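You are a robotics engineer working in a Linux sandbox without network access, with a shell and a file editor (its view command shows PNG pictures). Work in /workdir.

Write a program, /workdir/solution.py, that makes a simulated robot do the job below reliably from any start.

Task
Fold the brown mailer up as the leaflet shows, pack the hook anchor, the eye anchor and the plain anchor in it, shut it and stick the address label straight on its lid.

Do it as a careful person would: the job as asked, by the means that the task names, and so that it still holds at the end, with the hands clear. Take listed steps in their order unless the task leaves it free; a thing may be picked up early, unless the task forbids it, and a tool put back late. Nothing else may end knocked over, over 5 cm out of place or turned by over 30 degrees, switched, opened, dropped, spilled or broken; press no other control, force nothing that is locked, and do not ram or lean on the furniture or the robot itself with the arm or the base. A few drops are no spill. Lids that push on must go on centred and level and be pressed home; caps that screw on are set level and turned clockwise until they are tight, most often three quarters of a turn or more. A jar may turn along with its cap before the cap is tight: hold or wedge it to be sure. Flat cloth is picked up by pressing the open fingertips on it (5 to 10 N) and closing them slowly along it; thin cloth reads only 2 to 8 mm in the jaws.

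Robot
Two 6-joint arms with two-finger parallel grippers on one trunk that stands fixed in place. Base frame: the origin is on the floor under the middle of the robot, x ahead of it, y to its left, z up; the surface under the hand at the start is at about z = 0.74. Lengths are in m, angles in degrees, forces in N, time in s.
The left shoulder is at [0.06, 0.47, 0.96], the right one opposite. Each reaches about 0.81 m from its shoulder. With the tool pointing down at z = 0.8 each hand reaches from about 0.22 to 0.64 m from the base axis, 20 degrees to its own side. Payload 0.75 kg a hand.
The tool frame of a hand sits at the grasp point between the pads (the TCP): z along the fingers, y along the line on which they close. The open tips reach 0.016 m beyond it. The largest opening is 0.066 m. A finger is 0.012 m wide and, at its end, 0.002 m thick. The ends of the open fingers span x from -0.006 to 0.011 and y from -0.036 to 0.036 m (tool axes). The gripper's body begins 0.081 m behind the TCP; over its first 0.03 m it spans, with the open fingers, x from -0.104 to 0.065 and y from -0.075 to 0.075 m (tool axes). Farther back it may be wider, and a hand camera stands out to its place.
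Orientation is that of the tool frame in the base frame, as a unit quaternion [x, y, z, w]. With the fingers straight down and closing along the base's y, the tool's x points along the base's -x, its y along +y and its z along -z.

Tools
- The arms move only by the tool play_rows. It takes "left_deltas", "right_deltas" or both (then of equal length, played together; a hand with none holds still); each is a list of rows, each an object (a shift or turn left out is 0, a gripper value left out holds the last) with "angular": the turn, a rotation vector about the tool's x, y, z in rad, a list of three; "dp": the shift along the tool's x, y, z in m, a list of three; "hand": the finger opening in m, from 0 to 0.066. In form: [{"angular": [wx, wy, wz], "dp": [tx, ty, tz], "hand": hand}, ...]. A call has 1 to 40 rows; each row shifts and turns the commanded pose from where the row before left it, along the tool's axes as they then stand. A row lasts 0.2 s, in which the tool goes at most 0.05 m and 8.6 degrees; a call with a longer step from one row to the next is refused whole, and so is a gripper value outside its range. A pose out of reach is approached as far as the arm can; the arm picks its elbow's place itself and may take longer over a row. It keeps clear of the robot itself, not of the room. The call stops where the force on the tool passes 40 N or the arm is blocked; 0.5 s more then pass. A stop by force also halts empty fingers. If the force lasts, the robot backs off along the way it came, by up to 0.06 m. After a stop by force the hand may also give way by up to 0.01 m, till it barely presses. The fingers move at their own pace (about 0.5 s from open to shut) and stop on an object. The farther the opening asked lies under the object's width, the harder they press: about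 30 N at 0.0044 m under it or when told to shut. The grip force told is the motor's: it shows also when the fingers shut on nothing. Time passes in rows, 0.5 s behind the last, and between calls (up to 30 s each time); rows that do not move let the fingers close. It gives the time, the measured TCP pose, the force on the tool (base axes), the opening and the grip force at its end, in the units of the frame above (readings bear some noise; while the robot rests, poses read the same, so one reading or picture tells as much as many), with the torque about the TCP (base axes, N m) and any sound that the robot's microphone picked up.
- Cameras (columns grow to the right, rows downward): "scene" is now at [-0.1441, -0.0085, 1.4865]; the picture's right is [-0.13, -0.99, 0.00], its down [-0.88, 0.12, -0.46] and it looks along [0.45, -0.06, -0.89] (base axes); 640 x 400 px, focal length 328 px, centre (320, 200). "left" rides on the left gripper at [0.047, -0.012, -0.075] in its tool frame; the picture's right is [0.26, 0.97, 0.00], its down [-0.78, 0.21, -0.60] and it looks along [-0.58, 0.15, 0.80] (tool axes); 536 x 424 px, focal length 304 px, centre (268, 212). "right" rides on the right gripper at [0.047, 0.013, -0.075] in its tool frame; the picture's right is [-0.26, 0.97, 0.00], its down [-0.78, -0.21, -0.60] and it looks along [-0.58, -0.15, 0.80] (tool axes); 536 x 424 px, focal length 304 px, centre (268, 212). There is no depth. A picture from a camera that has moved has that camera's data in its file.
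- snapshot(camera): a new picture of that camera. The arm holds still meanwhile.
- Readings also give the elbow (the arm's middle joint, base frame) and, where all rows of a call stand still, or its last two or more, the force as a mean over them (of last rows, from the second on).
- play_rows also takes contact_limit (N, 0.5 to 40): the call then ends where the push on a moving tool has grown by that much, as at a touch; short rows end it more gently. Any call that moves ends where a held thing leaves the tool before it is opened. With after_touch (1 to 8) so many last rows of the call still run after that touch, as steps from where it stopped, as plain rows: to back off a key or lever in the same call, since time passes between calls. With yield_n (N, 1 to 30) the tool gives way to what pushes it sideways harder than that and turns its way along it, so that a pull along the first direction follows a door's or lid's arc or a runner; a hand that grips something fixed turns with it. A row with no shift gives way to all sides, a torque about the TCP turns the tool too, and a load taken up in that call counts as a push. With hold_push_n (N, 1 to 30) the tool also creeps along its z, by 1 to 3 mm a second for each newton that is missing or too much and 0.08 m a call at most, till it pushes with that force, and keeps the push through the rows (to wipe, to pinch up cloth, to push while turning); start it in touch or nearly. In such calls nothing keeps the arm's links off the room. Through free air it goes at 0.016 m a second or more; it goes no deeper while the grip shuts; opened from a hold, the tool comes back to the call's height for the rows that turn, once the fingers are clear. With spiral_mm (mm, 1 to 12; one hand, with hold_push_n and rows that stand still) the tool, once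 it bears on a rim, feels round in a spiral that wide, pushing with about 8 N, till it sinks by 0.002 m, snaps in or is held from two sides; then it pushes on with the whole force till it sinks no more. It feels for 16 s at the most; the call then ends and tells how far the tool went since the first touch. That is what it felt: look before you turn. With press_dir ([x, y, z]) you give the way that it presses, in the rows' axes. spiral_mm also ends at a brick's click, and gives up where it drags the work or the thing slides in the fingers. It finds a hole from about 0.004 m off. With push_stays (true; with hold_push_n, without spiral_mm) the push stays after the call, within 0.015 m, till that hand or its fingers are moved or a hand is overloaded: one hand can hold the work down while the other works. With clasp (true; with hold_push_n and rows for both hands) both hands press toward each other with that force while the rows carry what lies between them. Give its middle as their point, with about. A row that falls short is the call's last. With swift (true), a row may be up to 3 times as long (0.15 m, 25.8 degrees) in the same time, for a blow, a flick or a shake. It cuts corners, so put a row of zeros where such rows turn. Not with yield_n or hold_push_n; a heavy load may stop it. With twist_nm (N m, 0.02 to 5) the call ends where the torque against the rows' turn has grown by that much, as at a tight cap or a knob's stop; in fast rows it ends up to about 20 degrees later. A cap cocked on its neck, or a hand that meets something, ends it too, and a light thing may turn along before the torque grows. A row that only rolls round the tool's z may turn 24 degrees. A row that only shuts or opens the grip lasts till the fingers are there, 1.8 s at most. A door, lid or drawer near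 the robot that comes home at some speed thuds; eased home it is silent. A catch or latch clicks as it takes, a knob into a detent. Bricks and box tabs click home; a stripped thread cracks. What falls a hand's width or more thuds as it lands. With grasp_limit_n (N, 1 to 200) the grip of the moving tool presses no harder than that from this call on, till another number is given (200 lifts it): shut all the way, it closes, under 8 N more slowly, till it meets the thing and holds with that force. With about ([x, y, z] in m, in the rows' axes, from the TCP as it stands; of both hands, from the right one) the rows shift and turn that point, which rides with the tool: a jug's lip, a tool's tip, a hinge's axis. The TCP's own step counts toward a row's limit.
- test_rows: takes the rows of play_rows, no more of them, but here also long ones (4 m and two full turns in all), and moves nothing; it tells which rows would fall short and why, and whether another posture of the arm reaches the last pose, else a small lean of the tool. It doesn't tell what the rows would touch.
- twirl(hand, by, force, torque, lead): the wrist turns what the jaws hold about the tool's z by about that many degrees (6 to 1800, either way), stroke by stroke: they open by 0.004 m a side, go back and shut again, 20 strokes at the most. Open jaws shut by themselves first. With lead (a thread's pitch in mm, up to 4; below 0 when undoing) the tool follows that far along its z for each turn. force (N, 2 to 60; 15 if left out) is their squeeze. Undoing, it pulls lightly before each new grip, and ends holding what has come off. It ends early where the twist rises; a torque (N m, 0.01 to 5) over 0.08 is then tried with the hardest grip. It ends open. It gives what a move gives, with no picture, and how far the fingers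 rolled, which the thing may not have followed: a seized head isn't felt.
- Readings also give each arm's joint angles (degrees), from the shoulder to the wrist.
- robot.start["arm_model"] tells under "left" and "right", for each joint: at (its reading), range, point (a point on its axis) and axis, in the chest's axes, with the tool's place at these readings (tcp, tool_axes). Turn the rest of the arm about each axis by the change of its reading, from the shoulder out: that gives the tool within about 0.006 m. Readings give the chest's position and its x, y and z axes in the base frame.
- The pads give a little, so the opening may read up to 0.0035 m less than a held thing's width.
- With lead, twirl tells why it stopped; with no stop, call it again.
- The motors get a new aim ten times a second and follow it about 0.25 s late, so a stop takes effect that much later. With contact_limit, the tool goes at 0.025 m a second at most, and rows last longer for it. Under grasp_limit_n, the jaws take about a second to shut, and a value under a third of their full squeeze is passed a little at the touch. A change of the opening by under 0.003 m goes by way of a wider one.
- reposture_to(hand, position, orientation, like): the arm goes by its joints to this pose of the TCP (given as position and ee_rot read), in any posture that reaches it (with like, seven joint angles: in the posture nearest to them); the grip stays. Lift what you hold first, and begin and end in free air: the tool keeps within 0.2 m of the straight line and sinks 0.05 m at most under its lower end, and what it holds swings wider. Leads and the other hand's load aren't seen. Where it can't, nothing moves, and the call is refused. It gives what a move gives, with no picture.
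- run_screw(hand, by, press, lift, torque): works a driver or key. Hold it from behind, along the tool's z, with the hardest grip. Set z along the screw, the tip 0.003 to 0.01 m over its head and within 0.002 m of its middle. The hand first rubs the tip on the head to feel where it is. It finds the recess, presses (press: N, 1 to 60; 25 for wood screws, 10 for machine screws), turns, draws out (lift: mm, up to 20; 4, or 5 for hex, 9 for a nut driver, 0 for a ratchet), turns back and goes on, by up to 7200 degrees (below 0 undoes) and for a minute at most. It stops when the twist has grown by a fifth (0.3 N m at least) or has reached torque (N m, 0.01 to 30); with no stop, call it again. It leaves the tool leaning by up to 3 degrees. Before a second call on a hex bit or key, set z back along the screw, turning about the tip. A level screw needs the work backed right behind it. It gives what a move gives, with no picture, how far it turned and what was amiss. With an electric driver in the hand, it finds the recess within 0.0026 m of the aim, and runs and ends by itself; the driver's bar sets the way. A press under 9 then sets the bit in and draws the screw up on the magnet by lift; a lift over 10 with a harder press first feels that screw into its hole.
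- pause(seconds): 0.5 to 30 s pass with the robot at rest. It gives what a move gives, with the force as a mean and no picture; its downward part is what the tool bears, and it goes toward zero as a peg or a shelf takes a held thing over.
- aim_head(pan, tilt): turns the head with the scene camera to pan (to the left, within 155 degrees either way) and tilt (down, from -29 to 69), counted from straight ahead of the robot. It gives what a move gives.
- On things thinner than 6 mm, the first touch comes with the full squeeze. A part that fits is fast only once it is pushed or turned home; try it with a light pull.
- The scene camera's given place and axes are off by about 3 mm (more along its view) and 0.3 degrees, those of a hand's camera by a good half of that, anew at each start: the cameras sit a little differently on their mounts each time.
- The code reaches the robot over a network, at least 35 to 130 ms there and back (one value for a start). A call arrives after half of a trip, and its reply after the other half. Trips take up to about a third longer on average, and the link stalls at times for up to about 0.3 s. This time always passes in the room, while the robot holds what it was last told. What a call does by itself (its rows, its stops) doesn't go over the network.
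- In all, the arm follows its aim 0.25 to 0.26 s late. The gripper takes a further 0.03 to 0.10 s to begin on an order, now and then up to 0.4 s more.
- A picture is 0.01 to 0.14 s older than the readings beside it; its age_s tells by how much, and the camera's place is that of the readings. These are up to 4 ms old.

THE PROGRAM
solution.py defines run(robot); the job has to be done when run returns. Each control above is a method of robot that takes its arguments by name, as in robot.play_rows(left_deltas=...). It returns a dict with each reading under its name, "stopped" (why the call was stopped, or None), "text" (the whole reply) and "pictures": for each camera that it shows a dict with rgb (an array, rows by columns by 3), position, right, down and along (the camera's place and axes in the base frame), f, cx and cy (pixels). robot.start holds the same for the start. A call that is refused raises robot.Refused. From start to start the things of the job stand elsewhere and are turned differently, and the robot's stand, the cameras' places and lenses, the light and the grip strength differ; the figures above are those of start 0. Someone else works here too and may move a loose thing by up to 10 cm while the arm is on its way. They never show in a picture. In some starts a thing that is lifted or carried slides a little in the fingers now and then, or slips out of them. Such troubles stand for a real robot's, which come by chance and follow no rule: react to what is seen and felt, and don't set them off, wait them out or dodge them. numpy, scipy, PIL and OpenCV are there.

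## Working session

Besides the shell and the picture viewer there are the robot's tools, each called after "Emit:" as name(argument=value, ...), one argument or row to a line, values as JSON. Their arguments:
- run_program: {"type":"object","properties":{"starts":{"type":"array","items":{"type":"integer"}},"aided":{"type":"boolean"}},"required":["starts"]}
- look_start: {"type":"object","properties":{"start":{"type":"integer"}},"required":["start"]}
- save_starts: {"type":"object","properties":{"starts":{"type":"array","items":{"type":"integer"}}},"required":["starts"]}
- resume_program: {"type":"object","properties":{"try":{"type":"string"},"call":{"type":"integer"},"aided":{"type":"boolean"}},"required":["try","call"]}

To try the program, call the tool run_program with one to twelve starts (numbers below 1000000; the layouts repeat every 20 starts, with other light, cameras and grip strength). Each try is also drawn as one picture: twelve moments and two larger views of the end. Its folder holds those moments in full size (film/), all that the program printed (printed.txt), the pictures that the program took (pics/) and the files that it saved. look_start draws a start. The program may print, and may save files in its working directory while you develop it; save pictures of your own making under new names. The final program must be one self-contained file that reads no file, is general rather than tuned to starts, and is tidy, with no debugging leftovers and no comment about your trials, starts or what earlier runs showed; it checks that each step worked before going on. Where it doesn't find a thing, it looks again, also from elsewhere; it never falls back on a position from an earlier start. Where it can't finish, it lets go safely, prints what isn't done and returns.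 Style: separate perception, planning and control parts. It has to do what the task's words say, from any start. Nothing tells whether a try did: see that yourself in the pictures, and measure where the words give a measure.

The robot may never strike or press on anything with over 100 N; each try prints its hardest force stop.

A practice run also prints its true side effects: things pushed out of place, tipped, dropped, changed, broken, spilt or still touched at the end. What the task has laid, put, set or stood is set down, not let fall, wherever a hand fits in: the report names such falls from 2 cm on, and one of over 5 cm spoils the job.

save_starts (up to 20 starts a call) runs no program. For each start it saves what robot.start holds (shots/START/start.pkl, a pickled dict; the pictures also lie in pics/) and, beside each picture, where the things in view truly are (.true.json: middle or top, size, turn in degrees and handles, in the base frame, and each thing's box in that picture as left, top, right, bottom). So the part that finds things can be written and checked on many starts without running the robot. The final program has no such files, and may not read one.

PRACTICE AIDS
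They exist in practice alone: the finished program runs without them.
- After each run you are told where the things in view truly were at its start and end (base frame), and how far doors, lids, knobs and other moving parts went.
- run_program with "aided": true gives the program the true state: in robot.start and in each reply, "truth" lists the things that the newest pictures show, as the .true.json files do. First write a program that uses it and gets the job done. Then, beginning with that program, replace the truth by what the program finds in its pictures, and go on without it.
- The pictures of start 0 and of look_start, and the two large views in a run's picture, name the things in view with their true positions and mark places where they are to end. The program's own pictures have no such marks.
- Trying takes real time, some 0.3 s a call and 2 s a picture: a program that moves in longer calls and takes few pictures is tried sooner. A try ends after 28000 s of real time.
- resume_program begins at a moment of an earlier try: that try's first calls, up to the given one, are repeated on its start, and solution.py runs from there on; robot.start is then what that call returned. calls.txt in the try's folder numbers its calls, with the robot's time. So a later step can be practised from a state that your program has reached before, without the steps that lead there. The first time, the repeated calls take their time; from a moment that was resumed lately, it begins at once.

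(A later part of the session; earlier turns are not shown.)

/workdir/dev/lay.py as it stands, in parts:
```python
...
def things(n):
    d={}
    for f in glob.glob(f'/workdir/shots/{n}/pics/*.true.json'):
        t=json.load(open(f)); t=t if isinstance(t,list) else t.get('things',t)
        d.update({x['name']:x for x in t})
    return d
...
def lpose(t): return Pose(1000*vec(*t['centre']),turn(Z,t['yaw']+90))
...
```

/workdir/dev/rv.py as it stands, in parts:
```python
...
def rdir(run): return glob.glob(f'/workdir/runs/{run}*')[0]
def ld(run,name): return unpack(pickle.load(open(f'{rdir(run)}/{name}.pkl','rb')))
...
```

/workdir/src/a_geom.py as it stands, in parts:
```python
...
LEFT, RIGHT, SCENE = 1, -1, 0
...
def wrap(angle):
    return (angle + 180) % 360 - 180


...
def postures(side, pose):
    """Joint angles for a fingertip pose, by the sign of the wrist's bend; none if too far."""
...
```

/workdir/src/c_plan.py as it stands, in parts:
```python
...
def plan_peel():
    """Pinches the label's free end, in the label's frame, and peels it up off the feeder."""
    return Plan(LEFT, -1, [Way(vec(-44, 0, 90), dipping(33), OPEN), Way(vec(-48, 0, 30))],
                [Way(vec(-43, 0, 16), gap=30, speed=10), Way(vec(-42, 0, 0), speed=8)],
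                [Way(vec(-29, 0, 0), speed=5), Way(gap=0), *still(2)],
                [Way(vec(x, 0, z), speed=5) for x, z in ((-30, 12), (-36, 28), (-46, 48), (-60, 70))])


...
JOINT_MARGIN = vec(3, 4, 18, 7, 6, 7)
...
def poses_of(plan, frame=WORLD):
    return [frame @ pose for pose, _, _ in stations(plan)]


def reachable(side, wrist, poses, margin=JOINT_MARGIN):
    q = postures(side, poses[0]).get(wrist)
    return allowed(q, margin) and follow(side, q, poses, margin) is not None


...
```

```bash
cd /workdir; cat src/z_dev.py; cat src/b_things.py; ls dev | tr '\n' ' '; cat dev/rv.py
```

```text
# ---------------------------------------------------------------- development harness
import pickle, glob, sys, time, traceback
np.set_printoptions(precision=1,suppress=True,linewidth=200)
SH={'front wall':('F','front'),'back wall':('B','back'),'lid':('Lid','lid'),'tuck flap':('T','flap'),'left front ear':('lfe',('ear',-1,1)),'right front ear':('rfe',('ear',-1,-1)),'left back ear':('lbe',('ear',1,1)),'right back ear':('rbe',('ear',1,-1)),'left outer wall':('Lo',('outer',1)),'right outer wall':('Ro',('outer',-1)),'left wall top':('Lt',('top',1)),'right wall top':('Rt',('top',-1)),'left inner wall':('Li',('inner',1)),'right inner wall':('Ri',('inner',-1)),'left lid wing':('lw',('wing',1)),'right lid wing':('rw',('wing',-1))}
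VERBOSE=()
class Spy:
    def __init__(s,robot,n=0):
        s.r=robot; s.start=robot.start; s.n=n; s.Refused=robot.Refused; s.T={}; s.seen=set(); s.note(robot.start); s.last=robot.start
    def note(s,r):
        if 'truth' in r:
            s.seen={t['name'] for t in r['truth']}
            for t in r['truth']: s.T[t['name']]=t
    def __getattr__(s,k):
        f=getattr(s.r,k)
        def g(**a):
            try: r=f(**a)
            except s.Refused as e: print('  !! refused',k,str(e)[:300]); raise
            s.n+=1; s.note(r); s.pic=r['pictures'][a['camera']] if k=='snapshot' else None; s.last=r if 'clock' in r else s.last
            x=[l for l in r['text'].split('\n') if any(w in l for w in('short','sound','click','thud','heard'))]
            if k!='snapshot' and 'job' in LAST:
                o=f'{s.n} {k} t={s.last["clock"]:.0f}'
                for side in HAND:
                    arm=copy(LAST['job'].arms.arm[side]); arm.update(s.last); c=inverse(side,arm.command@Pose(TIP,np.eye(3)),arm.q); fr=LAST['job'].arms.frame
                    o+=f"\n   {arm.name[0]} {fr.inv(arm.pose.p)} e{fr.R.T@(arm.pose.p-arm.goal.p)} F{fr.R.T@arm.felt} w{arm.width:.1f} q{arm.q.round()} c-q{None if c is None else c-arm.q} b{arm.bias}"
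                o+='\n   '+truths(s,NAMES)+''.join(f" | {k_[:5]} {np.round(1000*vec(*t['centre']))} {t.get('yaw')} {t.get('tilt') or ''}" for k_,t in s.T.items() if k_ in s.seen and k_ in('brown mailer','orange sample tray','label feeder','address label','hook anchor','eye anchor','plain anchor'))
                open('trace.txt','a').write(o+'\n')
            if VERBOSE and k!='snapshot':
                print('     >',s.n,k,[l[:200] for l in r['text'].split('\n') if not re.match(r'(left|right)_|chest|head|clock',l)])
                for side in VERBOSE:
                    arm=LAST['job'].arms.arm[side]; arm.update(r); c=postures(side,arm.command@Pose(TIP,np.eye(3)))[np.sign(arm.q[4])]
                    print('       q',arm.q,'cmd-q',wrap(c-arm.q),'bias',arm.bias,'off',arm.offsets,'j3',r[arm.name+'_joint angles'][2])
            if r['stopped'] or x: print('  !!',s.n,(r['stopped'] or '')[:130],[l[:150] for l in x if l not in (r['stopped'] or '')])
            return r
        return g
    def box(s):
        t=s.T['brown mailer']; return on_table(1000*t['centre'][0],1000*t['centre'][1],t['yaw']+90)
CLASSES={c.__name__:c for c in (Arm,Arms,Eyes,Hands,Belief,Job,Pose,Block)}
def pack(x):
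    if isinstance(x,(Pose,Block)): return {'@nt':type(x).__name__,'v':[pack(v) for v in x]}
    if isinstance(x,dict): return {k:pack(v) for k,v in x.items()}
    if isinstance(x,list): return [pack(v) for v in x]
    if isinstance(x,(Arm,Belief)): return {'@ob':type(x).__name__,'v':pack(x.__dict__)}
    return x
def unpack(x):
    if isinstance(x,dict) and '@nt' in x: return CLASSES[x['@nt']](*map(unpack,x['v']))
    if isinstance(x,dict) and '@ob' in x: o=object.__new__(CLASSES[x['@ob']]); o.__dict__=unpack(x['v']); return o
    if isinstance(x,dict): return {k:unpack(v) for k,v in x.items()}
    if isinstance(x,list): return [unpack(v) for v in x]
    return x
def plain(o): return pack({k:v for k,v in o.__dict__.items() if not isinstance(v,(Spy,Arms,Eyes,Hands,Belief))})
def save(job,index):
    s=job.arms.robot
    pickle.dump(dict(arms=plain(job.arms),eyes=plain(job.eyes),job=plain(job),belief=pack(job.belief.__dict__),T=s.T,index=index),open(f'st{s.n}.pkl','wb'))
def load(robot,run_,n):
    d=pickle.load(open(glob.glob(f'/workdir/runs/{run_}*/st{n}.pkl')[0],'rb')); job=Job(Spy(robot,n)); job.arms.robot.T={**d['T'],**job.arms.robot.T}
    for k,o in (('arms',job.arms),('eyes',job.eyes),('job',job),('belief',job.belief)): o.__dict__.update(unpack(d[k]))
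    return job,d['index']
def report(B,s,before=None):
    o=''
    if 'brown mailer' in s.seen:
        t=s.box(); e=t.inv@B.place; o+=f' err({e.p[0]:.1f},{e.p[1]:.1f},{e.p[2]:.1f},{e.yaw:.1f}) at({t.p[0]:.0f},{t.p[1]:.0f},{wrap(t.yaw):.0f})'
        if s.T['brown mailer']['tilt']: o+=f" TILT{s.T['brown mailer']['tilt']}"
    for k,(v,key) in SH.items():
        if 'brown mailer '+k in s.seen:
            t=s.T['brown mailer '+k]['now']; b=B.angles[key]
            if abs(t-b)>4 or (before is not None and before[key]>4.5) or (key=='back' and t>1 and before is not None and LAST.get('B')!=round(t) and not LAST.update(B=round(t))): o+=f" {v}{b:.0f}/{t:.0f}"+('?' if B.doubts[key]>5 else '')
        elif B.doubts[key]>=5 or (before is not None and before[key]>4.5): o+=f" {v}{B.angles[key]:.0f}"+('?' if B.doubts[key]>5 else '')
    return o
def squeeze(p): return {**p,'rgb':cv2.imencode('.png',np.asarray(p['rgb']))[1]}
LAST={}
_track=track
def track(*a,**k):
    LAST['fit']=f=_track(*a,**k); return f
def logged(name):
    f=getattr(Belief,name)
    def g(self,view,*a):
        s=LAST['spy']; before=dict(self.doubts); state=pack(dict(self.__dict__)); t=time.process_time(); LAST['depth']=LAST.get('depth',0)+1
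        state=pickle.loads(pickle.dumps(state))
        try: ok=f(self,view,*a)
        finally: LAST['depth']-=1
        if not LAST['depth']:
            fit=LAST['fit']; who='search' if name=='search' else CAMERAS[a[0]]
            pickle.dump(dict(pic=squeeze(s.pic),belief=state,args=pack(list(a)),T=s.T,seen=s.seen,kind=name,gap=LAST['job'].arms.arm[a[0]].width if name=='see' and a[0] else 0),open(f'v{s.n}.pkl','wb'))
            print(f"{s.n} {who} {'ok' if ok else 'NO'} {fit.score:.2f}/{fit.pieces}"+report(self,s,before)+(f' {time.process_time()-t:.0f}s' if name=='search' else ''))
        return ok
    setattr(Belief,name,g)
logged('see'); logged('search')
_play=Hands.play
def truths(s,keys):
    o=''
    for k,(v,key) in SH.items():
        if key in keys and 'brown mailer '+k in s.T: o+=f" {v}={s.T['brown mailer '+k]['now']:.0f}"+('' if 'brown mailer '+k in s.seen else '~')
    return o
SPLIT={}
def play(self,part,*plans,**k):
    caller=sys._getframe(1); key=(caller.f_code.co_name,part,len(getattr(plans[0],part)))
    if key in SPLIT and not k.pop('piece',0):
        cuts=[0,*SPLIT[key],key[2]]
        for a,b in zip(cuts,cuts[1:]): play(self,part,*[p._replace(**{part:getattr(p,part)[a:b]}) for p in plans],**k)
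        return
    try: _play(self,part,*plans,**k)
    finally:
        if part in LOGPARTS:
            A=self.arms; fr=sys._getframe(1); names=[]
            while fr and fr.f_code.co_name not in('attempt','counted'): names.append(f'{fr.f_code.co_name}:{fr.f_lineno}'); fr=fr.f_back
            o=f'{A.robot.n}   {part} {names[-1] if names else ""}'
            for p in plans:
                side=p.side; x=A.at(side).p; e=x-A.goal(side).p; F=A.frame.R.T@A.arm[side].felt
                o+=f" {HAND[side][0]}({x[0]:.0f},{x[1]:.0f},{x[2]:.0f}) e({e[0]:.1f},{e[1]:.1f},{e[2]:.1f}) F({F[0]:.0f},{F[1]:.0f},{F[2]:.0f}) w{A.arm[side].width:.1f}"
            if 'shut_lid' in o and part=='hover': o+=truths(A.robot,['lid','flap','front','back']); print(o)
            if part=='work':
                o+=truths(A.robot,[n for n,d in self.eyes.belief.doubts.items() if d==UNKNOWN]+['flap','front']*('shut_lid' in o))
                if 'brown mailer' in A.robot.seen:
                    e=A.frame.inv@A.robot.box(); t=A.robot.T['brown mailer']['tilt']
                    if t or SPLIT: o+=f' box({e.p[0]:.0f},{e.p[1]:.0f},{e.yaw:.0f}) tilt{t}'
            if part=='work' or max(np.linalg.norm(A.at(p.side).p-A.goal(p.side).p) for p in plans)>(4 if part=='near' else 12): print(o)
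Hands.play=play; LOGPARTS=('work','near','hover','leave')
_resync=Arm.resync
def resync(self):
    if sys._getframe(1).f_code.co_name=='home_in': e=self.goal.inv@self.pose; print(f'  ~~ {LAST["spy"].n} {self.name} off',e.p,np.degrees(rotvec(e.R)))
    _resync(self)
Arm.resync=resync
def spy_on(name,truth):
    f=globals()[name]
    def g(view,*a,**k):
        r=f(view,*a,**k); s=LAST['spy']; score,pose=r if name=='find_anchor' else (0,r)
        if name!='find_feeder' or a:
            pickle.dump(dict(pic=squeeze(s.pic),pose=pack(view.pose),args=pack([tuple(x)[:1] if isinstance(x,Anchor) else x for x in a]),T=s.T,kind=name),open(f'f{s.n}.pkl','wb'))
        t=truth(s,a); o=''
        if pose is not None and t is not None: e=t.inv@pose; o=f'err({e.p[0]:.1f},{e.p[1]:.1f},{e.p[2]:.1f},{e.yaw:.1f})'
        if name!='find_feeder' or a or pose is None or (t is not None and np.linalg.norm(e.p)>8): print(f'{s.n} {name} {score:.2f}',None if pose is None else pose.p.round(),o)
        return r
    globals()[name]=g
def t_anchor(s,a):
    if a[0].name+' anchor' not in s.seen: return None
    t=s.T[a[0].name+' anchor']; d=vec(cos(t['yaw']),sin(t['yaw']),0); return Pose(1000*vec(*t['centre'])+(GRIP-a[0].length/2)*d,turn(Z,t['yaw']))
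def t_label(s,a,old=False):
    if 'address label' not in s.seen and not old: return None
    t=s.T['address label']; return Pose(1000*vec(*t['centre']),turn(Z,t['yaw']+90))
spy_on('find_anchor',t_anchor); spy_on('find_feeder',t_label); spy_on('find_label',t_label)
_inside=Job.lies_inside
def lies_inside(self,anchor):
    r=_inside(self,anchor); s=self.arms.robot; t=s.T.get(anchor.name+' anchor')
    if t and 'brown mailer' in s.T:
        p=s.box().inv(1000*vec(*t['centre'])); true=(np.abs(p[:2])<(60,90)).all(); print('   inside',r,true,p.round(),round(wrap(t['yaw']-s.box().yaw)))
    return r
Job.lies_inside=lies_inside
_onlid=Job.label_on_lid
def label_on_lid(self):
    r=_onlid(self); s=self.arms.robot
    if 'address label' in s.T: e=s.box().inv@t_label(s,None,True); print('   on lid',r and (r.p.round(),round(r.yaw,1)),'true',e.p.round(),round(e.yaw,1),s.T['address label'])
    return r
Job.label_on_lid=label_on_lid
def peek(s,what):
    if 'truth' not in s.start: return
    s.snapshot(camera='scene'); print(f'{s.n}   peek {what}'+truths(s,['front','back','lid',('ear',1,-1),('ear',-1,-1)]))
_lock=Job.lock_side
def lock_side(self,side,roll):
    _lock(self,side,roll); print('   clicks',self.arms.clicks)
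Job.lock_side=lock_side
def run(robot):
    job,first=load(robot,*RESUME) if RESUME else (Job(Spy(robot)),0)
    LAST['job']=job; s=LAST['spy']=job.arms.robot; steps_=job.steps(); summary=[]
    for index in range(first,len(steps_)):
        name,step=steps_[index]
        if UNTIL and UNTIL in name: break
        save(job,index); print(f'## {s.n} {name} t={s.last["clock"]:.0f}'); count=[0]
        def counted(): count[0]+=1; step()
        try: ok=job.attempt(name,counted)
        except Exception: traceback.print_exc(file=sys.stdout); ok=False
        if count[0]!=1 or not ok: summary.append(f'{name} x{count[0]}'+('' if ok else ' FAILED'))
        if not ok: break
    else: index+=1
    save(job,index)
    job.withdraw()
    print('\n'*3+' '*2200); print('END',s.n,f'step {index}/{len(steps_)} t={s.last["clock"]:.0f}',summary)
MISS=False
_tuck=Job.tuck_flap
def tuck_flap(self):
    global TUCK
    keep=TUCK
    if MISS and not LAST.get('tucked') and int(self.arms.robot.start['left_position'][0]*1e4+.5)%2: TUCK=85; print('   forced miss')
    LAST['tucked']=True
    try: _tuck(self)
    finally: TUCK=keep
Job.tuck_flap=tuck_flap


# ======================================================================================
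# Perception: the tray, the anchors and the label
# ======================================================================================

class Colours:
    """How much each pixel looks like one material or another, with the wood as reference."""

    def __init__(self, view):
        warmth, green, light = view.against_wood()
        neutral = ramp(-warmth, 0.15, 0.35) * (1 - ramp(-warmth, 1.1, 1.3))
        self.orange = ramp(warmth, 0.25, 0.45) * ramp(-green, 0.02, 0.07)
        self.brass = ramp(green, -0.09, 0.1) * ramp(warmth, -0.3, -0.1) * ramp(light, -1.8, -1.4)
        self.silver = neutral * ramp(light, -0.85, -0.55)
        self.white = neutral * ramp(light, -0.15, 0.15)
        self.dark = neutral * ramp(-light, 0.2, 0.5)


def block(x, y, x0, x1, half):
    return (x > x0) & (x < x1) & (np.abs(y) < half)


def bolt(x, y):
    """An anchor without ring, about the point where it is gripped; its head lies along x."""
    return block(x, y, -GRIP, 34, 7) | block(x, y, 34, 45, 10) | block(x, y, 45, 55, 5)


def ringed_bolt(x, y):
    return bolt(x, y) | (np.abs(np.hypot(x - 72, y) - 14.5) < 4)


def label(x, y):
    """The label about its middle; its free end on the feeder lies along -x."""
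    return block(x, y, -40, 40, 27.5)


def feeder_top(x, y):
    return block(x, y, -16, 102, 60)


# `contrast` is how clearly an anchor's metal shows, `lead` how far its grip lies ahead of
# where its shape seems to be, and `cradled` how it lies in the tray, from the rim's level.
Anchor = namedtuple('Anchor', 'name metal contrast shape lead length cradled')
TIP_UP = Pose(3.5 * Z, turn(V, 8))
ANCHORS = (Anchor('hook', 'brass', 0.5, ringed_bolt, 3, 116, TIP_UP),
           Anchor('eye', 'silver', 1, ringed_bolt, 0, 116, TIP_UP),
           Anchor('plain', 'silver', 1, bolt, 0, 80, WORLD))
GRIP = 26.0                 # from an anchor's tip to its grip, between the cradle's posts
ANCHOR_WIDTH = 11, 14.3     # what the jaws read on an anchor; with a post they read more
FEEDER_TOP, TRAY_RIM = 75.0, 16.0


def pattern(shape, step, ground=None):
    """Weights on a grid: 1 in all on a shape, -1 in all on its ground or else around it."""
    cells = np.arange(-round(120 / step), round(120 / step) + 1) * step
    x, y = np.meshgrid(cells, cells, indexing='ij')
    on = shape(x, y)
    distance = ndimage.distance_transform_edt(~on) * step
    off = ground(x, y) & ~on if ground else (distance > 0) & (distance < 7)
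    weights = on / on.sum() - off / off.sum()
    rows, columns = (np.flatnonzero(weights.any(axis)) for axis in (1, 0))
    return (weights[rows[0]:rows[-1] + 1, columns[0]:columns[-1] + 1].astype(np.float32),
            cells[[rows[0], columns[0]]])


def match(view, evidence, weights, around, reach, turns, step):
    """The best fit of a pattern in the plane of `around`, and its score."""
    weights, corner = weights
    slack, best = int(reach / step), (-np.inf, around)
    cells = [corner[k] + step * np.arange(-slack, weights.shape[k] + slack) for k in (0, 1)]
    grid = np.stack(np.meshgrid(*cells, [0], indexing='ij'), -1)[:, :, 0]
    for angle in turns:
        frame = around @ planar(0, 0, angle)
        image = view.sample(evidence, view.project(frame(grid)), 0)
        _, score, _, (j, i) = cv2.minMaxLoc(cv2.matchTemplate(image, weights, cv2.TM_CCORR))
        if score > best[0]:
            best = score, Pose(frame(step * vec(i - slack, j - slack, 0)), frame.R)
    return best


def spot(view, evidence, shape, around, reach, spin, ground=None):
    """Finds a flat shape within `reach` mm and `spin` degrees of a pose: (score, pose)."""
    _, rough = match(view, evidence, pattern(shape, 3, ground), around, reach,
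                     np.arange(-spin, spin + 1, 6), 3)
    return match(view, evidence, pattern(shape, 0.75, ground), rough, 5, np.arange(-6, 6.1, 0.75), 0.75)


def find_tray(view):
    """The block that the tray takes up."""
    orange = cv2.morphologyEx((Colours(view).orange > 0.5).astype(np.uint8), cv2.MORPH_CLOSE,
                              np.ones((5, 5)))
    outlines, _ = cv2.findContours(orange, cv2.RETR_EXTERNAL, cv2.CHAIN_APPROX_SIMPLE)
    if not outlines:
        return None
    corners = view.cast(max(outlines, key=cv2.contourArea)[:, 0], TABLE + 12)[:, :2]
    middle, size, yaw = cv2.minAreaRect(corners.astype(np.float32))
    if min(size) < 140 or max(size) > 280:
        return None
    return Block(on_table(*middle, yaw), vec(*size) / 2, TRAY_RIM)


def find_feeder(view):
    """The pose of the label on its feeder."""
    colours = Colours(view)
    score, pose = spot(view, colours.white - colours.dark, label, on_table(420, 0, 0, FEEDER_TOP),
                       450, 180, feeder_top)
    return pose if score > 1.2 else None


def find_anchor(view, anchor, around, reach, shun=()):
    """How sure an anchor is, and its pose: on the level of `around`, not in a shunned block."""
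    evidence = getattr(Colours(view), anchor.metal)
    width = int(42 * view.f / np.linalg.norm(around.p - view.pose.p))
    evidence = cv2.morphologyEx(evidence, cv2.MORPH_TOPHAT, np.ones((width, width)))
    points = view.cast(np.indices(evidence.shape)[::-1].transpose(1, 2, 0), around.p[2])
    allowed = np.linalg.norm(points - around.p, axis=2) < reach + 92
    for place in shun:
        allowed &= place.distance(points) > 0
    score, pose = spot(view, evidence * allowed, anchor.shape, around, reach, 180)
    return score / anchor.contrast, spot(view, evidence, bolt, pose, 3, 6)[1] @ planar(anchor.lead, 0)


def find_label(view, planes, reach, spin):
    """The label's pose in the one of these planes where it fits best; None if in none."""
    white = Colours(view).white
    score, pose = max((spot(view, white, label, plane, reach, spin) for plane in planes),
                      key=lambda found: found[0])
    return pose if score > 0.55 else None
base0.py base1.py base2.py bk.py clear.py cr.py drag.py dry.py dry2.py ev.py f1.py f2.py f3.py f4.py f5.py fit0.py fm.py kin.py lab.py lay.py lid.py moves.py o1.py opt.py ortho.py pv.py q.py rect.py rv.py s1.py s2.py s3.py show.py slot.py t1.py t2.py t3.py t4.py t_203.py t_anch.py t_cage.py t_col.py t_col2.py t_peel.py t_peel2.py t_s2.py t_search.py t_shut.py t_wood.py why.py # tools for looking at a run of the Job
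exec(open('/workdir/dev/lay.py').read()); [exec(open(f'/workdir/src/{f}.py').read(),globals()) for f in ('b_watch','d_hands','e_job')]
_z=open('/workdir/src/z_dev.py').read(); exec(_z[_z.index('SH='):_z.index('def plain')])
def rdir(run): return glob.glob(f'/workdir/runs/{run}*')[0]
def ld(run,name): return unpack(pickle.load(open(f'{rdir(run)}/{name}.pkl','rb')))
def toview(d,wood=(0.4,0)): return View({**d['pic'],'rgb':cv2.imdecode(d['pic']['rgb'],-1)},wood)
def getlook(run,n):
    d=ld(run,f'v{n}'); B=Belief(); B.__dict__.update(d['belief']); return toview(d),B,d
```

```bash
cd /workdir; ls runs | tail -14; for s in 200 406; do echo == $s; grep -v '^ *$' runs/069_start$s/printed.txt | tail -22 | cut -c1-220; done
```

```text
065_start219
068_start1
069_start200
069_start203
069_start213
069_start214
069_start218
069_start401
069_start405
069_start406
069_start410
069_start411
069_start412
069_start415
== 200
366   hover shut_lid:2392 r(-15,-14,95) e(-1.2,1.1,-0.0) F(-3,2,5) w49.5 F=86 B=85~ Lid=49 T=116
367   work shut_lid:2392 r(-19,-15,86) e(-1.0,0.1,2.0) F(3,6,1) w50.3 F=86 Lid=58 T=110 box(3,2,-0) tilt0
368   work shut_lid:2392 r(-22,-15,75) e(0.2,-0.4,-0.1) F(-0,2,8) w50.8 F=86 Lid=67 T=106 box(3,2,-0) tilt0
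  !! 369 stopped in row 3 (right hand): the held thing left the tool; the commanded pose is now the measured one []
370   work shut_lid:2392 r(-30,-17,80) e(2.9,-2.1,1.5) F(-3,-5,0) w49.9 F=86 Lid=70 T=100 box(2,1,-1) tilt0
371   work shut_lid:2395 r(-45,-20,58) e(0.1,-5.2,-2.6) F(-0,-1,6) w65.8 F=86 Lid=91 T=88 box(0,0,-1) tilt0
375   hover shut_lid:2399 r(-26,-190,151) e(-5.7,0.2,1.1) F(6,5,-2) w65.8 F=86~ B=85~ Lid=91 T=88~
376 right ok 0.78/96 err(3.6,0.1,-0.7,-0.3) at(390,-28,-3) Lid89/91 Rt86/92 Ri94/87
## 376 stick the label on t=1040
380 search ok 0.78/64 err(0.9,-0.7,-0.7,-1.1) at(390,-28,-3) Rt86/92 Ri94/87 rw90/98 1s
382 right ok 0.76/94 err(1.6,-0.1,-0.7,-0.5) at(390,-28,-3) F90/86 Lid89/91 Rt86/92 Ri94/87 rw90/98
Trying to stick the label on: the left arm cannot reach its work.
387 search ok 0.76/64 err(1.1,-1.5,-0.7,-0.5) at(390,-28,-3) Rt86/92 Ri94/87 rw90/98 1s
389 right ok 0.77/93 err(1.5,-0.8,-0.6,-0.5) at(390,-28,-3) F90/86 Lid89/91 Rt86/92 Ri94/87 rw90/98
Trying to stick the label on: the left arm cannot reach its work.
394 search ok 0.77/64 err(0.7,-1.0,-0.6,-0.6) at(390,-28,-3) Rt86/92 Ri94/87 rw90/98 1s
396 right ok 0.77/94 err(0.9,-0.5,-0.6,-0.4) at(390,-28,-3) F90/86 Lid89/91 Rt86/92 Ri94/87 rw90/98
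Trying to stick the label on: the left arm cannot reach its work.
401 search ok 0.78/64 err(0.7,-1.3,-0.6,-0.5) at(390,-28,-3) Rt86/92 Ri94/87 rw90/98 1s
403 right ok 0.78/91 err(0.8,-0.8,-0.6,-0.5) at(390,-28,-3) F90/86 Lid89/91 Rt86/92 Ri94/87 rw90/98
Trying to stick the label on: the left arm cannot reach its work.
END 407 step 15/19 t=1108 ['stick the label on x4 FAILED']
== 406
384   work shut_lid:2392 r(-16,-12,101) e(-2.1,2.6,5.7) F(5,6,2) w50.3 F=86 Lid=45 T=114 box(6,2,0) tilt0
385   hover shut_lid:2392 r(-15,-13,98) e(-1.8,1.6,3.2) F(-2,1,7) w50.4 F=86 B=86~ Lid=46 T=116
386   work shut_lid:2392 r(-18,-14,85) e(-0.0,1.2,1.3) F(3,5,3) w50.5 F=86 Lid=56 T=116 box(7,2,0) tilt0
387   work shut_lid:2392 r(-21,-14,77) e(1.3,1.0,1.1) F(1,3,7) w50.7 F=86 Lid=63 T=115 box(7,2,0) tilt0
388   work shut_lid:2392 r(-27,-14,81) e(5.9,1.0,2.8) F(-4,-4,4) w50.8 F=86 Lid=66 T=102 box(6,1,0) tilt0
389   work shut_lid:2395 r(-39,-19,58) e(5.7,-4.3,-2.9) F(4,6,8) w65.9 F=86 Lid=91 T=88 box(4,-1,0) tilt0
393   hover shut_lid:2399 r(-19,-196,146) e(1.4,-5.7,-3.7) F(7,5,-2) w65.9 F=86~ B=86~ Lid=91 T=88~
394 right ok 0.80/88 err(-3.7,0.7,-0.0,-0.3) at(394,-26,-1) Lid90/91 Rt86/80 Ri94/99
## 394 stick the label on t=1073
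396 search ok 0.76/54 err(-7.8,-0.3,-0.0,0.2) at(394,-26,-1) Rt86/80 Ri94/99 rw90/98 1s
398 right ok 0.76/87 err(-6.8,0.3,-0.0,0.2) at(394,-26,-1) Lid90/91 Rt86/80 Ri94/99 rw90/98
Trying to stick the label on: the left arm cannot reach its work.
403 search ok 0.76/55 err(-7.7,-0.3,-0.0,0.1) at(394,-26,-1) Rt86/80 Ri94/99 rw90/98 1s
405 right ok 0.75/89 err(-7.2,0.4,-0.0,0.1) at(394,-26,-1) Lid90/91 Rt86/80 Ri94/99 rw90/98
Trying to stick the label on: the left arm cannot reach its work.
410 search ok 0.73/54 err(-7.7,-0.0,-0.0,0.0) at(394,-26,-1) Rt86/80 Ri94/99 rw90/98 1s
412 right ok 0.77/87 err(-7.1,0.3,0.0,0.2) at(394,-26,-1) Lid90/91 Rt86/80 Ri94/99 rw90/98
Trying to stick the label on: the left arm cannot reach its work.
417 search ok 0.75/55 err(-7.5,-0.0,0.0,0.2) at(394,-26,-1) Rt86/80 Ri94/99 rw90/98 5s
419 right ok 0.77/87 err(-7.4,0.4,0.0,0.2) at(394,-26,-1) Lid90/91 Rt86/80 Ri94/99 rw90/98
Trying to stick the label on: the left arm cannot reach its work.
END 423 step 15/19 t=1144 ['stick the label on x4 FAILED']
```

```bash
cd /workdir; cat dev/t_peel2.py; cat dev/lay.py | head -40; sed -n 1,140p src/a_geom.py
```

```text
exec(open('/workdir/dev/dry2.py').read().split("if __name__")[0])
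for n in range(20):
  o=str(n)
  for site in (on_table(390,-25),on_table(365,-40,-6),on_table(410,-5,6)):
    F=Fake(n); T=things(n); job=Job(F); F.job=job; B=job.belief; B.put(site,0,0); F.step='stick label'
    for k in NAMES: B.angles[k]=0 if k=='base' else 90
    job.eyes.feeder=lpose(T['address label']); job.eyes.tray=F.O[0]
    row0=Arm.row_to
    def row_to(self,goal,gap,force):
        r=row0(self,goal,gap,force); F.q[self.side]=self.q_goal; F.gap[self.side]=gap; F.check(self.side); return r
    Arm.row_to=row_to
    try:
        job.hands.park(); F.worst={}
        job.arms.frame=job.eyes.feeder; p=plan_peel(); job.hands.hover(p)
        for part in('near','work','leave'): job.hands.play(part,p)
        job.arms.frame=site; job.hands.play('hover',plan_show()[0]); o+=f' ok r{F.rep}'+''.join(f' [{k} {v[0]:.0f}]' for (w,k),v in F.worst.items() if v[0]<5)
    except Failed as e: o+=f' {e}'
    Arm.row_to=row0
  print(o,job.eyes.feeder.p.round(),round(wrap(job.eyes.feeder.yaw)),flush=True)
exec(open('/workdir/dev/pv.py').read())
def things(n):
    d={}
    for f in glob.glob(f'/workdir/shots/{n}/pics/*.true.json'):
        t=json.load(open(f)); t=t if isinstance(t,list) else t.get('things',t)
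        d.update({x['name']:x for x in t})
    return d
def start(n): return pickle.load(open(f'/workdir/shots/{n}/start.pkl','rb'))
def apose(t):
    d=vec(cos(t['yaw']),sin(t['yaw']),0); return Pose(1000*vec(*t['centre'])+(GRIP-500*t['size'][0])*d,turn(Z,t['yaw']))
def lpose(t): return Pose(1000*vec(*t['centre']),turn(Z,t['yaw']+90))
def obstacles(n):
    T=things(n); e=T['eye anchor']; tr=on_table(1000*e['centre'][0],1000*e['centre'][1],e['yaw'])@planar(-4,-1); L=lpose(T['address label'])
    return [Block(tr,vec(87,110),16),Block(tr,vec(62,85),36),Block(L@planar(31,0),vec(71,60),77)]
"""Folds a roll-end mailer, packs three anchors in it, shuts it and labels it.

Lengths are in mm and angles in degrees. The mailer's frame has its origin on the table
under the middle of the base, u (x) toward the lid, v (y) to the left and z up.
"""
import re
from collections import namedtuple
from copy import copy
from functools import partial
from itertools import product

import cv2
import numpy as np
from scipy import ndimage
from scipy.optimize import minimize
from scipy.spatial.distance import cdist
from scipy.spatial.transform import Rotation


class Failed(Exception):
    """A step of the job could not be done."""


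def require(condition, complaint):
    if not condition:
        raise Failed(complaint)


# ======================================================================================
# Geometry
# ======================================================================================

U, V, Z = np.eye(3)
LEFT, RIGHT, SCENE = 1, -1, 0
HAND = {LEFT: 'left', RIGHT: 'right'}
TABLE = 740.0


def vec(*values):
    return np.array(values, float)


def unit(v):
    return np.asarray(v, float) / np.linalg.norm(v)


def at_most(v, length):
    return v * min(1, length / max(np.linalg.norm(v), 1e-9))


def sin(angle):
    return np.sin(np.radians(angle))


def cos(angle):
    return np.cos(np.radians(angle))


def atan2(y, x):
    return np.degrees(np.arctan2(y, x))


def wrap(angle):
    return (angle + 180) % 360 - 180


def steps(start, end, most):
    """Evenly spaced values after start, up to and with end, at most `most` apart."""
    return np.linspace(start, end, max(1, int(np.ceil(abs(end - start) / most))) + 1)[1:]


def turn(axis, angle):
    """Rotation matrix about a unit axis."""
    cross = np.array([[0, -axis[2], axis[1]], [axis[2], 0, -axis[0]], [-axis[1], axis[0], 0]])
    return np.eye(3) + sin(angle) * cross + (1 - cos(angle)) * cross @ cross


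def rotvec(matrix):
    return Rotation.from_matrix(matrix).as_rotvec()


def from_rotvec(vector):
    return Rotation.from_rotvec(vector).as_matrix()


class Pose(namedtuple('Pose', 'p R')):
    """A place and an orientation; also the map from that frame to its parent's."""

    def __matmul__(self, other):
        return Pose(self.p + self.R @ other.p, self.R @ other.R)

    def __call__(self, points):
        return np.asarray(points, float) @ self.R.T + self.p

    @property
    def inv(self):
        return Pose(-self.R.T @ self.p, self.R.T)

    @property
    def yaw(self):
        return atan2(self.R[1, 0], self.R[0, 0])


WORLD = Pose(np.zeros(3), np.eye(3))


def planar(x, y, yaw=0, z=0):
    return Pose(vec(x, y, z), turn(Z, yaw))


def on_table(x, y, yaw=0, height=0):
    return planar(x, y, yaw, TABLE + height)


def hinged(point, axis, angle):
    """The motion that turns by angle about a line."""
    R = turn(axis, angle)
    return Pose(point - R @ point, R)


def between(a, b, share):
    return Pose(a.p + share * (b.p - a.p), a.R @ from_rotvec(share * rotvec(a.R.T @ b.R)))


def in_steps(poses, shift, spin):
    """Poses along a path, at most so many mm and degrees apart."""
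    result = list(poses[:1])
    for a, b in zip(poses, poses[1:]):
        count = max(np.linalg.norm(b.p - a.p) / shift,
                    np.degrees(np.linalg.norm(rotvec(a.R.T @ b.R))) / spin, 1e-6)
        result += [between(a, b, share) for share in steps(0, 1, 1 / count)]
    return result


class Block(namedtuple('Block', 'pose half top')):
    """An upright box on the table: the pose of its middle, its half sides and its height."""

    def distance(self, points):
        aside = (np.abs(self.pose.inv(points)[..., :2]) - self.half).max(-1)
        return np.maximum(aside, points[..., 2] - TABLE - self.top)
```

```bash
cd /workdir; sed -n 140,318p src/a_geom.py; cat > dev/t_p3.py <<'E'
exec(open('/workdir/dev/rv.py').read())
np.set_printoptions(precision=1,suppress=True,linewidth=200)
for s in (200,406,214,401,203,405,412):
    d=rdir(f'069_start{s}'); st=sorted(int(f.split('st')[-1][:-4]) for f in glob.glob(d+'/st*.pkl'))
    S=ld(f'069_start{s}',f'st{st[-1]}'); fe=S['eyes']['feeder']; T=S['T']
    print(s,fe.p,round(wrap(fe.yaw)),'true',lpose(things(s%20)['address label']).p, round(wrap(lpose(things(s%20)['address label']).yaw)))
    ps=poses_of(plan_peel(),fe)
    print([ (postures(LEFT,p).get(-1)) for p in ps[:1]+ps[3:5]+ps[-1:]], reachable(LEFT,-1,ps,JOINT_MARGIN-3))
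E
OMP_NUM_THREADS=1 python3 dev/t_p3.py
```

```text
        return np.maximum(aside, points[..., 2] - TABLE - self.top)


def tool(back, closing):
    """Hand orientation from the direction fingertip-to-wrist and the line of closing.

    The hand's camera lies on the side back x closing, its bulky housing opposite."""
    z = -unit(back)
    y = unit(closing - z * (closing @ z))
    return np.column_stack([np.cross(y, z), y, z])


def lean(toward, angle):
    """The vertical, leant by angle toward a level direction."""
    return cos(angle) * Z + sin(angle) * np.asarray(toward, float)


# ======================================================================================
# The arms' kinematics
# ======================================================================================

TIP = vec(3.6, 0, 16)                   # the shut fingertips, from the TCP in tool axes
UPPER_ARM, FOREARM, WRIST_TO_TCP = vec(59.55, 0, 300), 300.0, 200.0
JOINT_LOW, JOINT_HIGH = vec(-175, -104, 14, -175, -105, -175), vec(175, 70, 178, 175, 126, 175)
JOINT_STIFFNESS = vec(48, 265, 240, 10.4, 37, 10.4)     # N m per radian


def shoulder(side):
    return vec(60, 470 * side, 960)


def chain(side, q):
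    """Fingertip pose, and each joint's place and axis, at joint angles q."""
    p, R, joints = shoulder(side), np.eye(3), []
    links = (0 * Z, UPPER_ARM, FOREARM * Z, 0 * Z, 0 * Z, WRIST_TO_TCP * Z + TIP)
    for axis, angle, link in zip((-side * Z, V, V, -side * Z, V, -side * Z), q, links):
        joints.append((p, R @ axis))
        R = R @ turn(axis, angle)
        p = p + R @ link
    return Pose(p, R), joints


def forward(side, q):
    return chain(side, q)[0]


def jacobian(side, q):
    """Fingertip shift per radian of each joint."""
    tip, joints = chain(side, q)
    return np.column_stack([np.cross(axis, tip.p - p) for p, axis in joints])


def give(side, q, force):
    """How far the soft joints yield when the fingertips exert a force."""
    return np.degrees(jacobian(side, q).T @ force / 1000 / JOINT_STIFFNESS)


def postures(side, pose):
    """Joint angles for a fingertip pose, by the sign of the wrist's bend; none if too far."""
    wrist = pose(-TIP - WRIST_TO_TCP * Z) - shoulder(side)
    upper, kink = np.linalg.norm(UPPER_ARM), atan2(UPPER_ARM[0], UPPER_ARM[2])
    bend = (wrist @ wrist - upper ** 2 - FOREARM ** 2) / (2 * upper * FOREARM)
    if abs(bend) > 1:
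        return {}
    bend = np.degrees(np.arccos(bend))
    yaw = atan2(wrist[1], wrist[0])
    lift = (atan2(np.hypot(*wrist[:2]), wrist[2]) - kink
            - atan2(FOREARM * sin(bend), upper + FOREARM * cos(bend)))
    M = (turn(Z, yaw) @ turn(V, lift + bend + kink)).T @ pose.R
    q = vec(-side * yaw, lift, bend + kink, -side * atan2(M[1, 2], M[0, 2]),
            np.degrees(np.arccos(np.clip(M[2, 2], -1, 1))), -side * atan2(M[2, 1], -M[2, 0]))
    return {1: q, -1: wrap(q + vec(0, 0, 0, 180, -2 * q[4], 180))}


def allowed(q, margin=0):
    return q is not None and (q > JOINT_LOW + margin).all() and (q < JOINT_HIGH - margin).all()


def inverse(side, pose, near):
    """Joint angles for a fingertip pose, in the posture next to `near`; None if too far."""
    options = [near + wrap(q - near) for q in postures(side, pose).values()]
    return min(options, key=lambda q: np.abs(q - near).sum(), default=None)


def follow(side, q, poses, margin=0):
    """The joint angles after going straight through the poses; None if the arm can't."""
    for pose in in_steps(poses, 30, 8):
        last, q = q, inverse(side, pose, q)
        if not allowed(q, margin) or np.abs(q - last).max() > 35:
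            return None
    return q


def hand_points(gap):
    """Points all over a hand, from its fingertips."""
    slices = [(-5 - 0.36 * s, 5 + 0.36 * s, gap / 2 + 2 + 0.46 * s, s) for s in range(0, 61, 12)]
    slices += [(-34, 25, 75, 92), (-34, 25, 75, 122), (-106, -30, 35, 100), (-106, -30, 35, 150),
               (25, 60, 25, 80), (-34, 30, 45, 170)]
    return np.array([(x, y, -s) for low, high, half, s in slices
                     for x in np.linspace(low, high, 3) for y in np.linspace(-half, half, 5)])


# ======================================================================================
# The mailer
# ======================================================================================

CARD = 3.0
WALL_U, EAR_V, SIDE_V, WING_V = 56.5, 95.0, 98.3, 87.0     # creases of the flat blank
TOP_V, INNER_V, INNER_END = 156.5, 163.2, 218.5
LID_U, FLAP_U, FLAP_END = 114.6, 223.7, 275.5
FRONT, BACK = -1, 1
WALLS = {FRONT: 'front', BACK: 'back'}

Panel = namedtuple('Panel', 'parent point axis outline')


def build_panels():
    """Every panel's parent, crease and outline (u, v) in the flat blank, parents first."""
    panels = {}

    def add(name, parent, point, outward, outline):
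        panels[name] = Panel(parent, vec(*point, CARD / 2), np.cross(outward, Z),
                             np.array(outline, float))

    def mirrored(half):
        return half + [(u, -v) for u, v in reversed(half)]

    add('base', None, (0, 0), U, mirrored([(-WALL_U, SIDE_V), (WALL_U, SIDE_V)]))
    add('front', 'base', (-WALL_U, 0), -U, mirrored(
        [(-104, 0.1), (-107, 7.5), (-LID_U, 10.5), (-LID_U, EAR_V), (-WALL_U, EAR_V)]))
    add('back', 'base', (WALL_U, 0), U, mirrored([(WALL_U, EAR_V), (LID_U, EAR_V)]))
    add('lid', 'back', (LID_U, 0), U, mirrored([(LID_U, WING_V), (FLAP_U, WING_V)]))
    add('flap', 'lid', (FLAP_U, 0), U, mirrored(
        [(FLAP_U, 82), (253.5, 82), (262, 80.3), (269, 75.5), (273.8, 68.5), (FLAP_END, 60)]))
    ear = [(59, EAR_V), (59, 144), (63, 148), (96.5, 148), (110.5, 123), (112.5, EAR_V)]
    wing = [(118, WING_V), (121, 100), (128, 111), (140, 123), (152, 131), (163, 135.5),
            (200, 135.5), (216, WING_V)]
    for side in (LEFT, RIGHT):
        def strip(v0, half0, v1, half1):
            return [(-half0, side * v0), (-half1, side * v1), (half1, side * v1),
                    (half0, side * v0)]

        for end, wall in WALLS.items():
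            add(('ear', end, side), wall, (0, side * EAR_V), side * V,
                [(end * u, side * v) for u, v in ear])
        add(('wing', side), 'lid', (0, side * WING_V), side * V, [(u, side * v) for u, v in wing])
        add(('outer', side), 'base', (0, side * SIDE_V), side * V,
            strip(SIDE_V, 57.5, TOP_V, 57.5))
        add(('top', side), ('outer', side), (0, side * TOP_V), side * V,
            strip(TOP_V, 57.5, INNER_V, 54))
        add(('inner', side), ('top', side), (0, side * INNER_V), side * V,
            strip(INNER_V, 54, INNER_END, 52))
    return panels


PANELS = build_panels()
NAMES = list(PANELS)


def lineage(name):
    """A panel and those by which it hangs on the base."""
    return [] if name is None else [name] + lineage(PANELS[name].parent)


def children(name):
    return [other for other in NAMES if PANELS[other].parent == name]


def fold(angles):
    """For each panel, the motion from the flat blank to where these angles put it."""
    places = {}
    for name, panel in PANELS.items():
        places[name] = (places.get(panel.parent, WORLD)
                        @ hinged(panel.point, panel.axis, angles.get(name, 0)))
    return places


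def folded(name, angles):
    return fold(angles)[name]
200 [517.  253.8 815. ] -172 true [513. 257. 815.] 8
[None, None, None, None] False
406 [429.3 253.8 815. ] -155 true [434. 255. 815.] 25
[array([  12.3,   60.6,   35.7, -140.6, -127.3,  138.8]), array([  12.4,   67.6,   39.2, -144.7, -118.8,  131.3]), array([  13.2,   64.1,   46.4, -145.2, -115.4,  129.6]), array([  11.4,   69.4,   22. , -138.6, -131.6,  142. ])] False
214 [432.  297.2 815. ] -36 true [436. 296. 815.] -33
[array([ 11.1,  -7.6, 151.6, -50.2, -27.4, 122.6]), array([ 11.3,  17.4, 152.8, -28. , -48.3,  95.4]), array([ 12.8,  18.1, 150.5, -27. , -46.6,  96.2]), array([  8.9,  -4.9, 155.5, -44.9, -32.7, 114.4])] True
401 [381.9 251.1 815. ] -19 true [419. 263. 815.] -5
[array([ 52.5, -10.3, 154.5,  62.1, -31.8,  51.9]), array([ 52.1,  16.7, 155.9,  36.5, -50.9,  84.8]), array([ 50. ,  17.2, 153.7,  35. , -49.4,  83.8]), array([ 55.5,  -7.1, 158.1,  57.2, -36.7,  60.9])] True
203 [379.5 291.  815. ] 1 true [383. 292. 815.] 0
[array([ 62.1,  -6.6, 150.4,  91. , -48.3,  45.3]), array([ 61.6,  17.7, 151.8,  69.1, -52.7,  78.3]), array([ 58.5,  18.1, 150.5,  66.5, -51.8,  77.5]), array([ 66.3,  -2.7, 152.8,  89.2, -50.6,  53.4])] True
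405 [383.7 306.7 815. ] -11 true [382. 304. 815.] -12
[array([ 48.2, -15.2, 159.1,  66.3, -33.4,  50. ]), array([ 47.8,  15.9, 160.8,  37.9, -54.4,  87.6]), array([ 45.1,  16.2, 158.7,  35.9, -52.8,  86.4]), array([ 52.1, -11.4, 162.8,  61.7, -38.5,  59.8])] True
412 [511.8 291.7 815. ] -6 true [512. 290. 815.] -6
[array([ 33.5,   4.5, 136. ,  59.5, -26.7,  49.3]), array([ 33.3,  22.7, 136.9,  37.2, -39.6,  75.4]), array([ 32.1,  23.7, 134.4,  36.8, -38.1,  74.5]), array([ 35.2,   6.3, 139.8,  53.4, -30.6,  57.7])] True
```

```bash
cd /workdir; for s in 214 401; do echo == $s; grep -v '^ *$' runs/069_start$s/printed.txt | sed -n '/stick the label/,$p' | cut -c1-220; done; grep -h find_feeder runs/069*/printed.txt | head -20; ls runs/069_start200/pics | tail -5; ls runs/069_start200/v*.pkl | wc -l; sed -n 1,120p src/b_percept.py
```

```text
== 214
## 395 stick the label on t=1099
397 search ok 0.74/56 err(-3.2,1.8,1.4,-0.7) at(395,-28,-1) rw90/98 1s
399 right ok 0.75/84 err(-2.4,2.1,1.4,-0.0) at(395,-28,-1) F90/85 Lid91/91 rw90/98
402 find_label 0.00 None 
Trying to stick the label on: the label is not where it was.
411 search ok 0.72/56 Lt86/91 Li94/88 rw90/98 4s
413 right ok 0.74/88 F90/85 B91/91 Lid91/91 Lt86/91 Li94/88 rw90/98
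416 find_label 0.00 None 
Trying to stick the label on: the label is not where it was.
425 search ok 0.71/56 Lt86/91 Li94/88 rw90/98 5s
427 right ok 0.75/87 F90/85 Lid91/91 Lt86/91 Li94/88 rw90/98
430 find_label 0.00 None 
Trying to stick the label on: the label is not where it was.
439 search ok 0.70/56 Lt86/91 Li94/88 rw90/98 5s
441 right ok 0.72/89 F90/85 Lid90/91 Lt86/91 Li94/88 rw90/98
444 find_label 0.00 None 
Trying to stick the label on: the label is not where it was.
END 452 step 15/19 t=1225 ['pack the plain anchor x2', 'stick the label on x4 FAILED']
== 401
## 381 stick the label on t=1072
385 search ok 0.76/54 err(-10.0,-2.9,-0.5,0.1) at(405,-24,-1) Rt86/80 Ri94/99 rw90/94 4s
387 right ok 0.76/83 err(-8.6,-1.8,-0.5,0.5) at(405,-24,-1) B91/91 Lid91/91 Rt86/80 Ri94/99 rw90/94
390 find_label 0.00 [414. 263. 815.] err(-5.2,-0.3,0.0,0.5)
392   work stick_label:2473 l(-27,-1,8) e(2.4,-1.5,8.2) F(-10,5,14) w0.0 box(14,-287,4) tilt0
395 right ok 0.69/51 Rt86/80 Ri94/99
397 find_label 0.00 None 
397 find_label 0.00 None 
397 find_label 0.00 None 
Trying to stick the label on: the label is not in the fingers.
407 search ok 0.74/54 Rt86/80 Ri94/99 5s
407 find_feeder 0.00 None 
409 right ok 0.79/86 Lid90/91 Rt86/80 Ri94/99 rw90/94
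412 find_label 0.00 None 
Trying to stick the label on: the label is not where it was.
421 search ok 0.75/54 Rt86/80 Ri94/99 rw90/94 4s
421 find_feeder 0.00 None 
423 right ok 0.77/86 err(-9.6,-1.9,-0.3,0.4) at(405,-24,-1) Lid90/91 Rt86/80 Ri94/99 rw90/94
426 find_label 0.00 [382. 251. 815.] err(-0.2,-2.2,0.0,6.3)
428   work stick_label:2473 l(-29,-0,-1) e(-0.1,-0.2,-0.7) F(-5,2,2) w0.1 box(110,-253,18) tilt0
431 right ok 0.74/48 Rt86/80 Ri94/99
433 find_label 0.00 None 
433 find_label 0.00 None 
433 find_label 0.00 None 
Trying to stick the label on: the label is not in the fingers.
443 search ok 0.74/54 Rt86/80 Ri94/99 4s
443 find_feeder 0.00 None 
445 right ok 0.76/87 err(-10.1,-2.5,-0.3,0.5) at(405,-24,-1) Lid90/91 Rt86/80 Ri94/99 rw90/94
448 find_label 0.00 None 
Trying to stick the label on: the label is not where it was.
END 456 step 15/19 t=1231 ['stick the label on x4 FAILED']
3 find_feeder 0.00 [511. 265. 815.] err(-1.3,8.4,0.0,-1.2)
454 find_feeder 0.00 None 
469 find_feeder 0.00 None 
473 find_feeder 0.00 None 
407 find_feeder 0.00 None 
421 find_feeder 0.00 None 
443 find_feeder 0.00 None 
428 find_feeder 0.00 None 
441 find_feeder 0.00 None 
445 find_feeder 0.00 None 
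394 find_feeder 0.00 None 
407 find_feeder 0.00 None 
411 find_feeder 0.00 None 
435_right.png
440_scene.json
440_scene.png
442_right.json
442_right.png
98


# ======================================================================================
# Perception: pictures, and the mailer in them
# ======================================================================================

FINGER_SLICES = (((-5.5, 5.5), (0, 2), -0.5), ((-10, 7.5), (0, 7), 12), ((-22, 16), (2, 19), 45),
                 ((-30, 20), (4, 38), 62), ((-30, 20), (6, 46), 85))
TABLE_SPOTS = np.mgrid[210:621:10, -450:451:10, TABLE:TABLE + 1].reshape(3, -1).T


class View:
    """A picture with its camera, whose pose is in the base frame.

    `wood` is the table's hue in that camera; if not given, it is taken from this picture."""

    def __init__(self, picture, wood=None):
        axes = np.column_stack([picture[key] for key in ('right', 'down', 'along')])
        self.pose = Pose(1000 * vec(*picture['position']), Rotation.from_matrix(axes).as_matrix())
        self.f, self.centre = picture['f'], vec(picture['cx'], picture['cy']) - 0.5
        self.rgb = np.asarray(picture['rgb'])[..., :3].astype(np.float32)
        log = np.log(self.rgb + 6)
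        self.light = log.mean(2)
        self.warmth = log[..., 0] - log[..., 2]
        smooth, tint = (cv2.GaussianBlur(x, (0, 0), 1) for x in (self.rgb, self.warmth))
        dark = smooth.max(2) < 75
        black = dark & (tint < np.percentile(tint[dark], 35) + 0.3) if dark.any() else dark
        black = cv2.morphologyEx(black.astype(np.uint8), cv2.MORPH_OPEN, np.ones((4, 4)))
        self.robot = cv2.dilate(black, np.ones((7, 7))).astype(np.float32)
        self.wood = self.table_hue() if wood is None else wood

    def cover_fingers(self, mount, gap):
        """Marks where a hand's camera sees its own fingers."""
        for flip in (1, -1):
            corners = [(x, flip * (gap / 2 + y), -back)
                       for xs, ys, back in FINGER_SLICES for x in xs for y in ys]
            pixels = np.clip(self.pixels(mount.inv(corners)), -4000, 4000).astype(np.int32)
            cv2.fillConvexPoly(self.robot, cv2.convexHull(pixels), 1)

    def hues(self):
        """How warm, green and light each pixel is."""
        log = np.log(cv2.GaussianBlur(self.rgb, (0, 0), 0.6) + 6)
        return [log @ mix for mix in ([1, 0, -1], [-0.65, 1, -0.35], [0, 1, 0])]

    def table_hue(self):
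        pixels = self.project(TABLE_SPOTS)
        shown = self.sample(self.robot, pixels, 1) == 0
        require(shown.any(), 'the table is not in view')
        return [np.median(self.sample(x, pixels)[shown]) for x in self.hues()[:2]]

    def against_wood(self):
        """How much warmer, greener and lighter than the table each pixel is."""
        warmth, green, light = hues = self.hues()
        wood = (np.abs(warmth - self.wood[0] - 0.05) < 0.25) & (np.abs(green - self.wood[1]) < 0.07)
        wood &= light > np.log(70)
        return [x - np.median(x[wood] if wood.any() else x) for x in hues]

    def pixels(self, points):
        """Pixels of points given in the camera's frame."""
        return points[..., :2] / np.maximum(points[..., 2:], 1) * self.f + self.centre

    def project(self, points):
        return self.pixels(self.pose.inv(points))

    def rays(self, pixels):
        pixels = np.asarray(pixels, float)
        rays = np.concatenate([(pixels - self.centre) / self.f, np.ones_like(pixels[..., :1])], -1)
        return rays @ self.pose.R.T

    def cast(self, pixels, height):
        """Where the rays through pixels meet a level plane."""
        rays = self.rays(pixels)
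        return self.pose.p + rays * (height - self.pose.p[2]) / rays[..., 2:]

    @staticmethod
    def sample(image, pixels, outside=np.nan):
        flat = pixels.reshape(len(pixels), -1, 2).astype(np.float32)
        values = cv2.remap(np.asarray(image, np.float32), flat[..., 0], flat[..., 1],
                           cv2.INTER_LINEAR, borderValue=(outside,) * 4)
        return values.reshape(pixels.shape[:-1] + image.shape[2:])


def build_marks():
    """The lines of each panel: (start, end, whether it is the panel's crease)."""
    marks = {name: [] for name in PANELS}
    for name, panel in PANELS.items():
        creases = [other for key, other in PANELS.items() if name in (key, other.parent)
                   and other.parent is not None]
        outline = np.c_[panel.outline, np.full(len(panel.outline), CARD / 2)]
        if np.cross(outline, np.roll(outline, -1, 0))[:, 2].sum() < 0:
            outline = outline[::-1]
        for a, b in zip(outline, np.roll(outline, -1, 0)):
            on = [c for c in creases
                  if np.abs(np.cross(np.array([a, b]) - c.point, c.axis)).max() < 0.1]
            if not on or on[0] is panel:
                marks[name].append((a, b, bool(on)))
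    return marks


MARKS = build_marks()


def within(outline, points, margin):
    """Which points lie inside a convex outline, or within margin of it."""
    hull = cv2.convexHull(outline.astype(np.float32))[:, 0]
    sides = np.roll(hull, -1, 0) - hull
    normals = sides[:, ::-1] * [1, -1] / np.linalg.norm(sides, axis=1, keepdims=True)
    return ((points[:, None, :2] - hull) * normals).sum(2).max(1) < margin


class Sketch:
    """Short pieces of the mailer's lines that a camera sees; `seen` is the mailer's pose
    in the camera's frame."""

    def __init__(self, view, seen, angles, panels=NAMES):
        self.pitch = np.clip(7000 / np.linalg.norm(seen.p), 8, 14)
        eye, places = seen.inv.p, fold(angles)
        rows = [row for name in panels for mark in MARKS[name]
                for row in self.cut(view, seen @ places[name], name, angles.get(name, 0), *mark)]
        self.count = len(rows)
```

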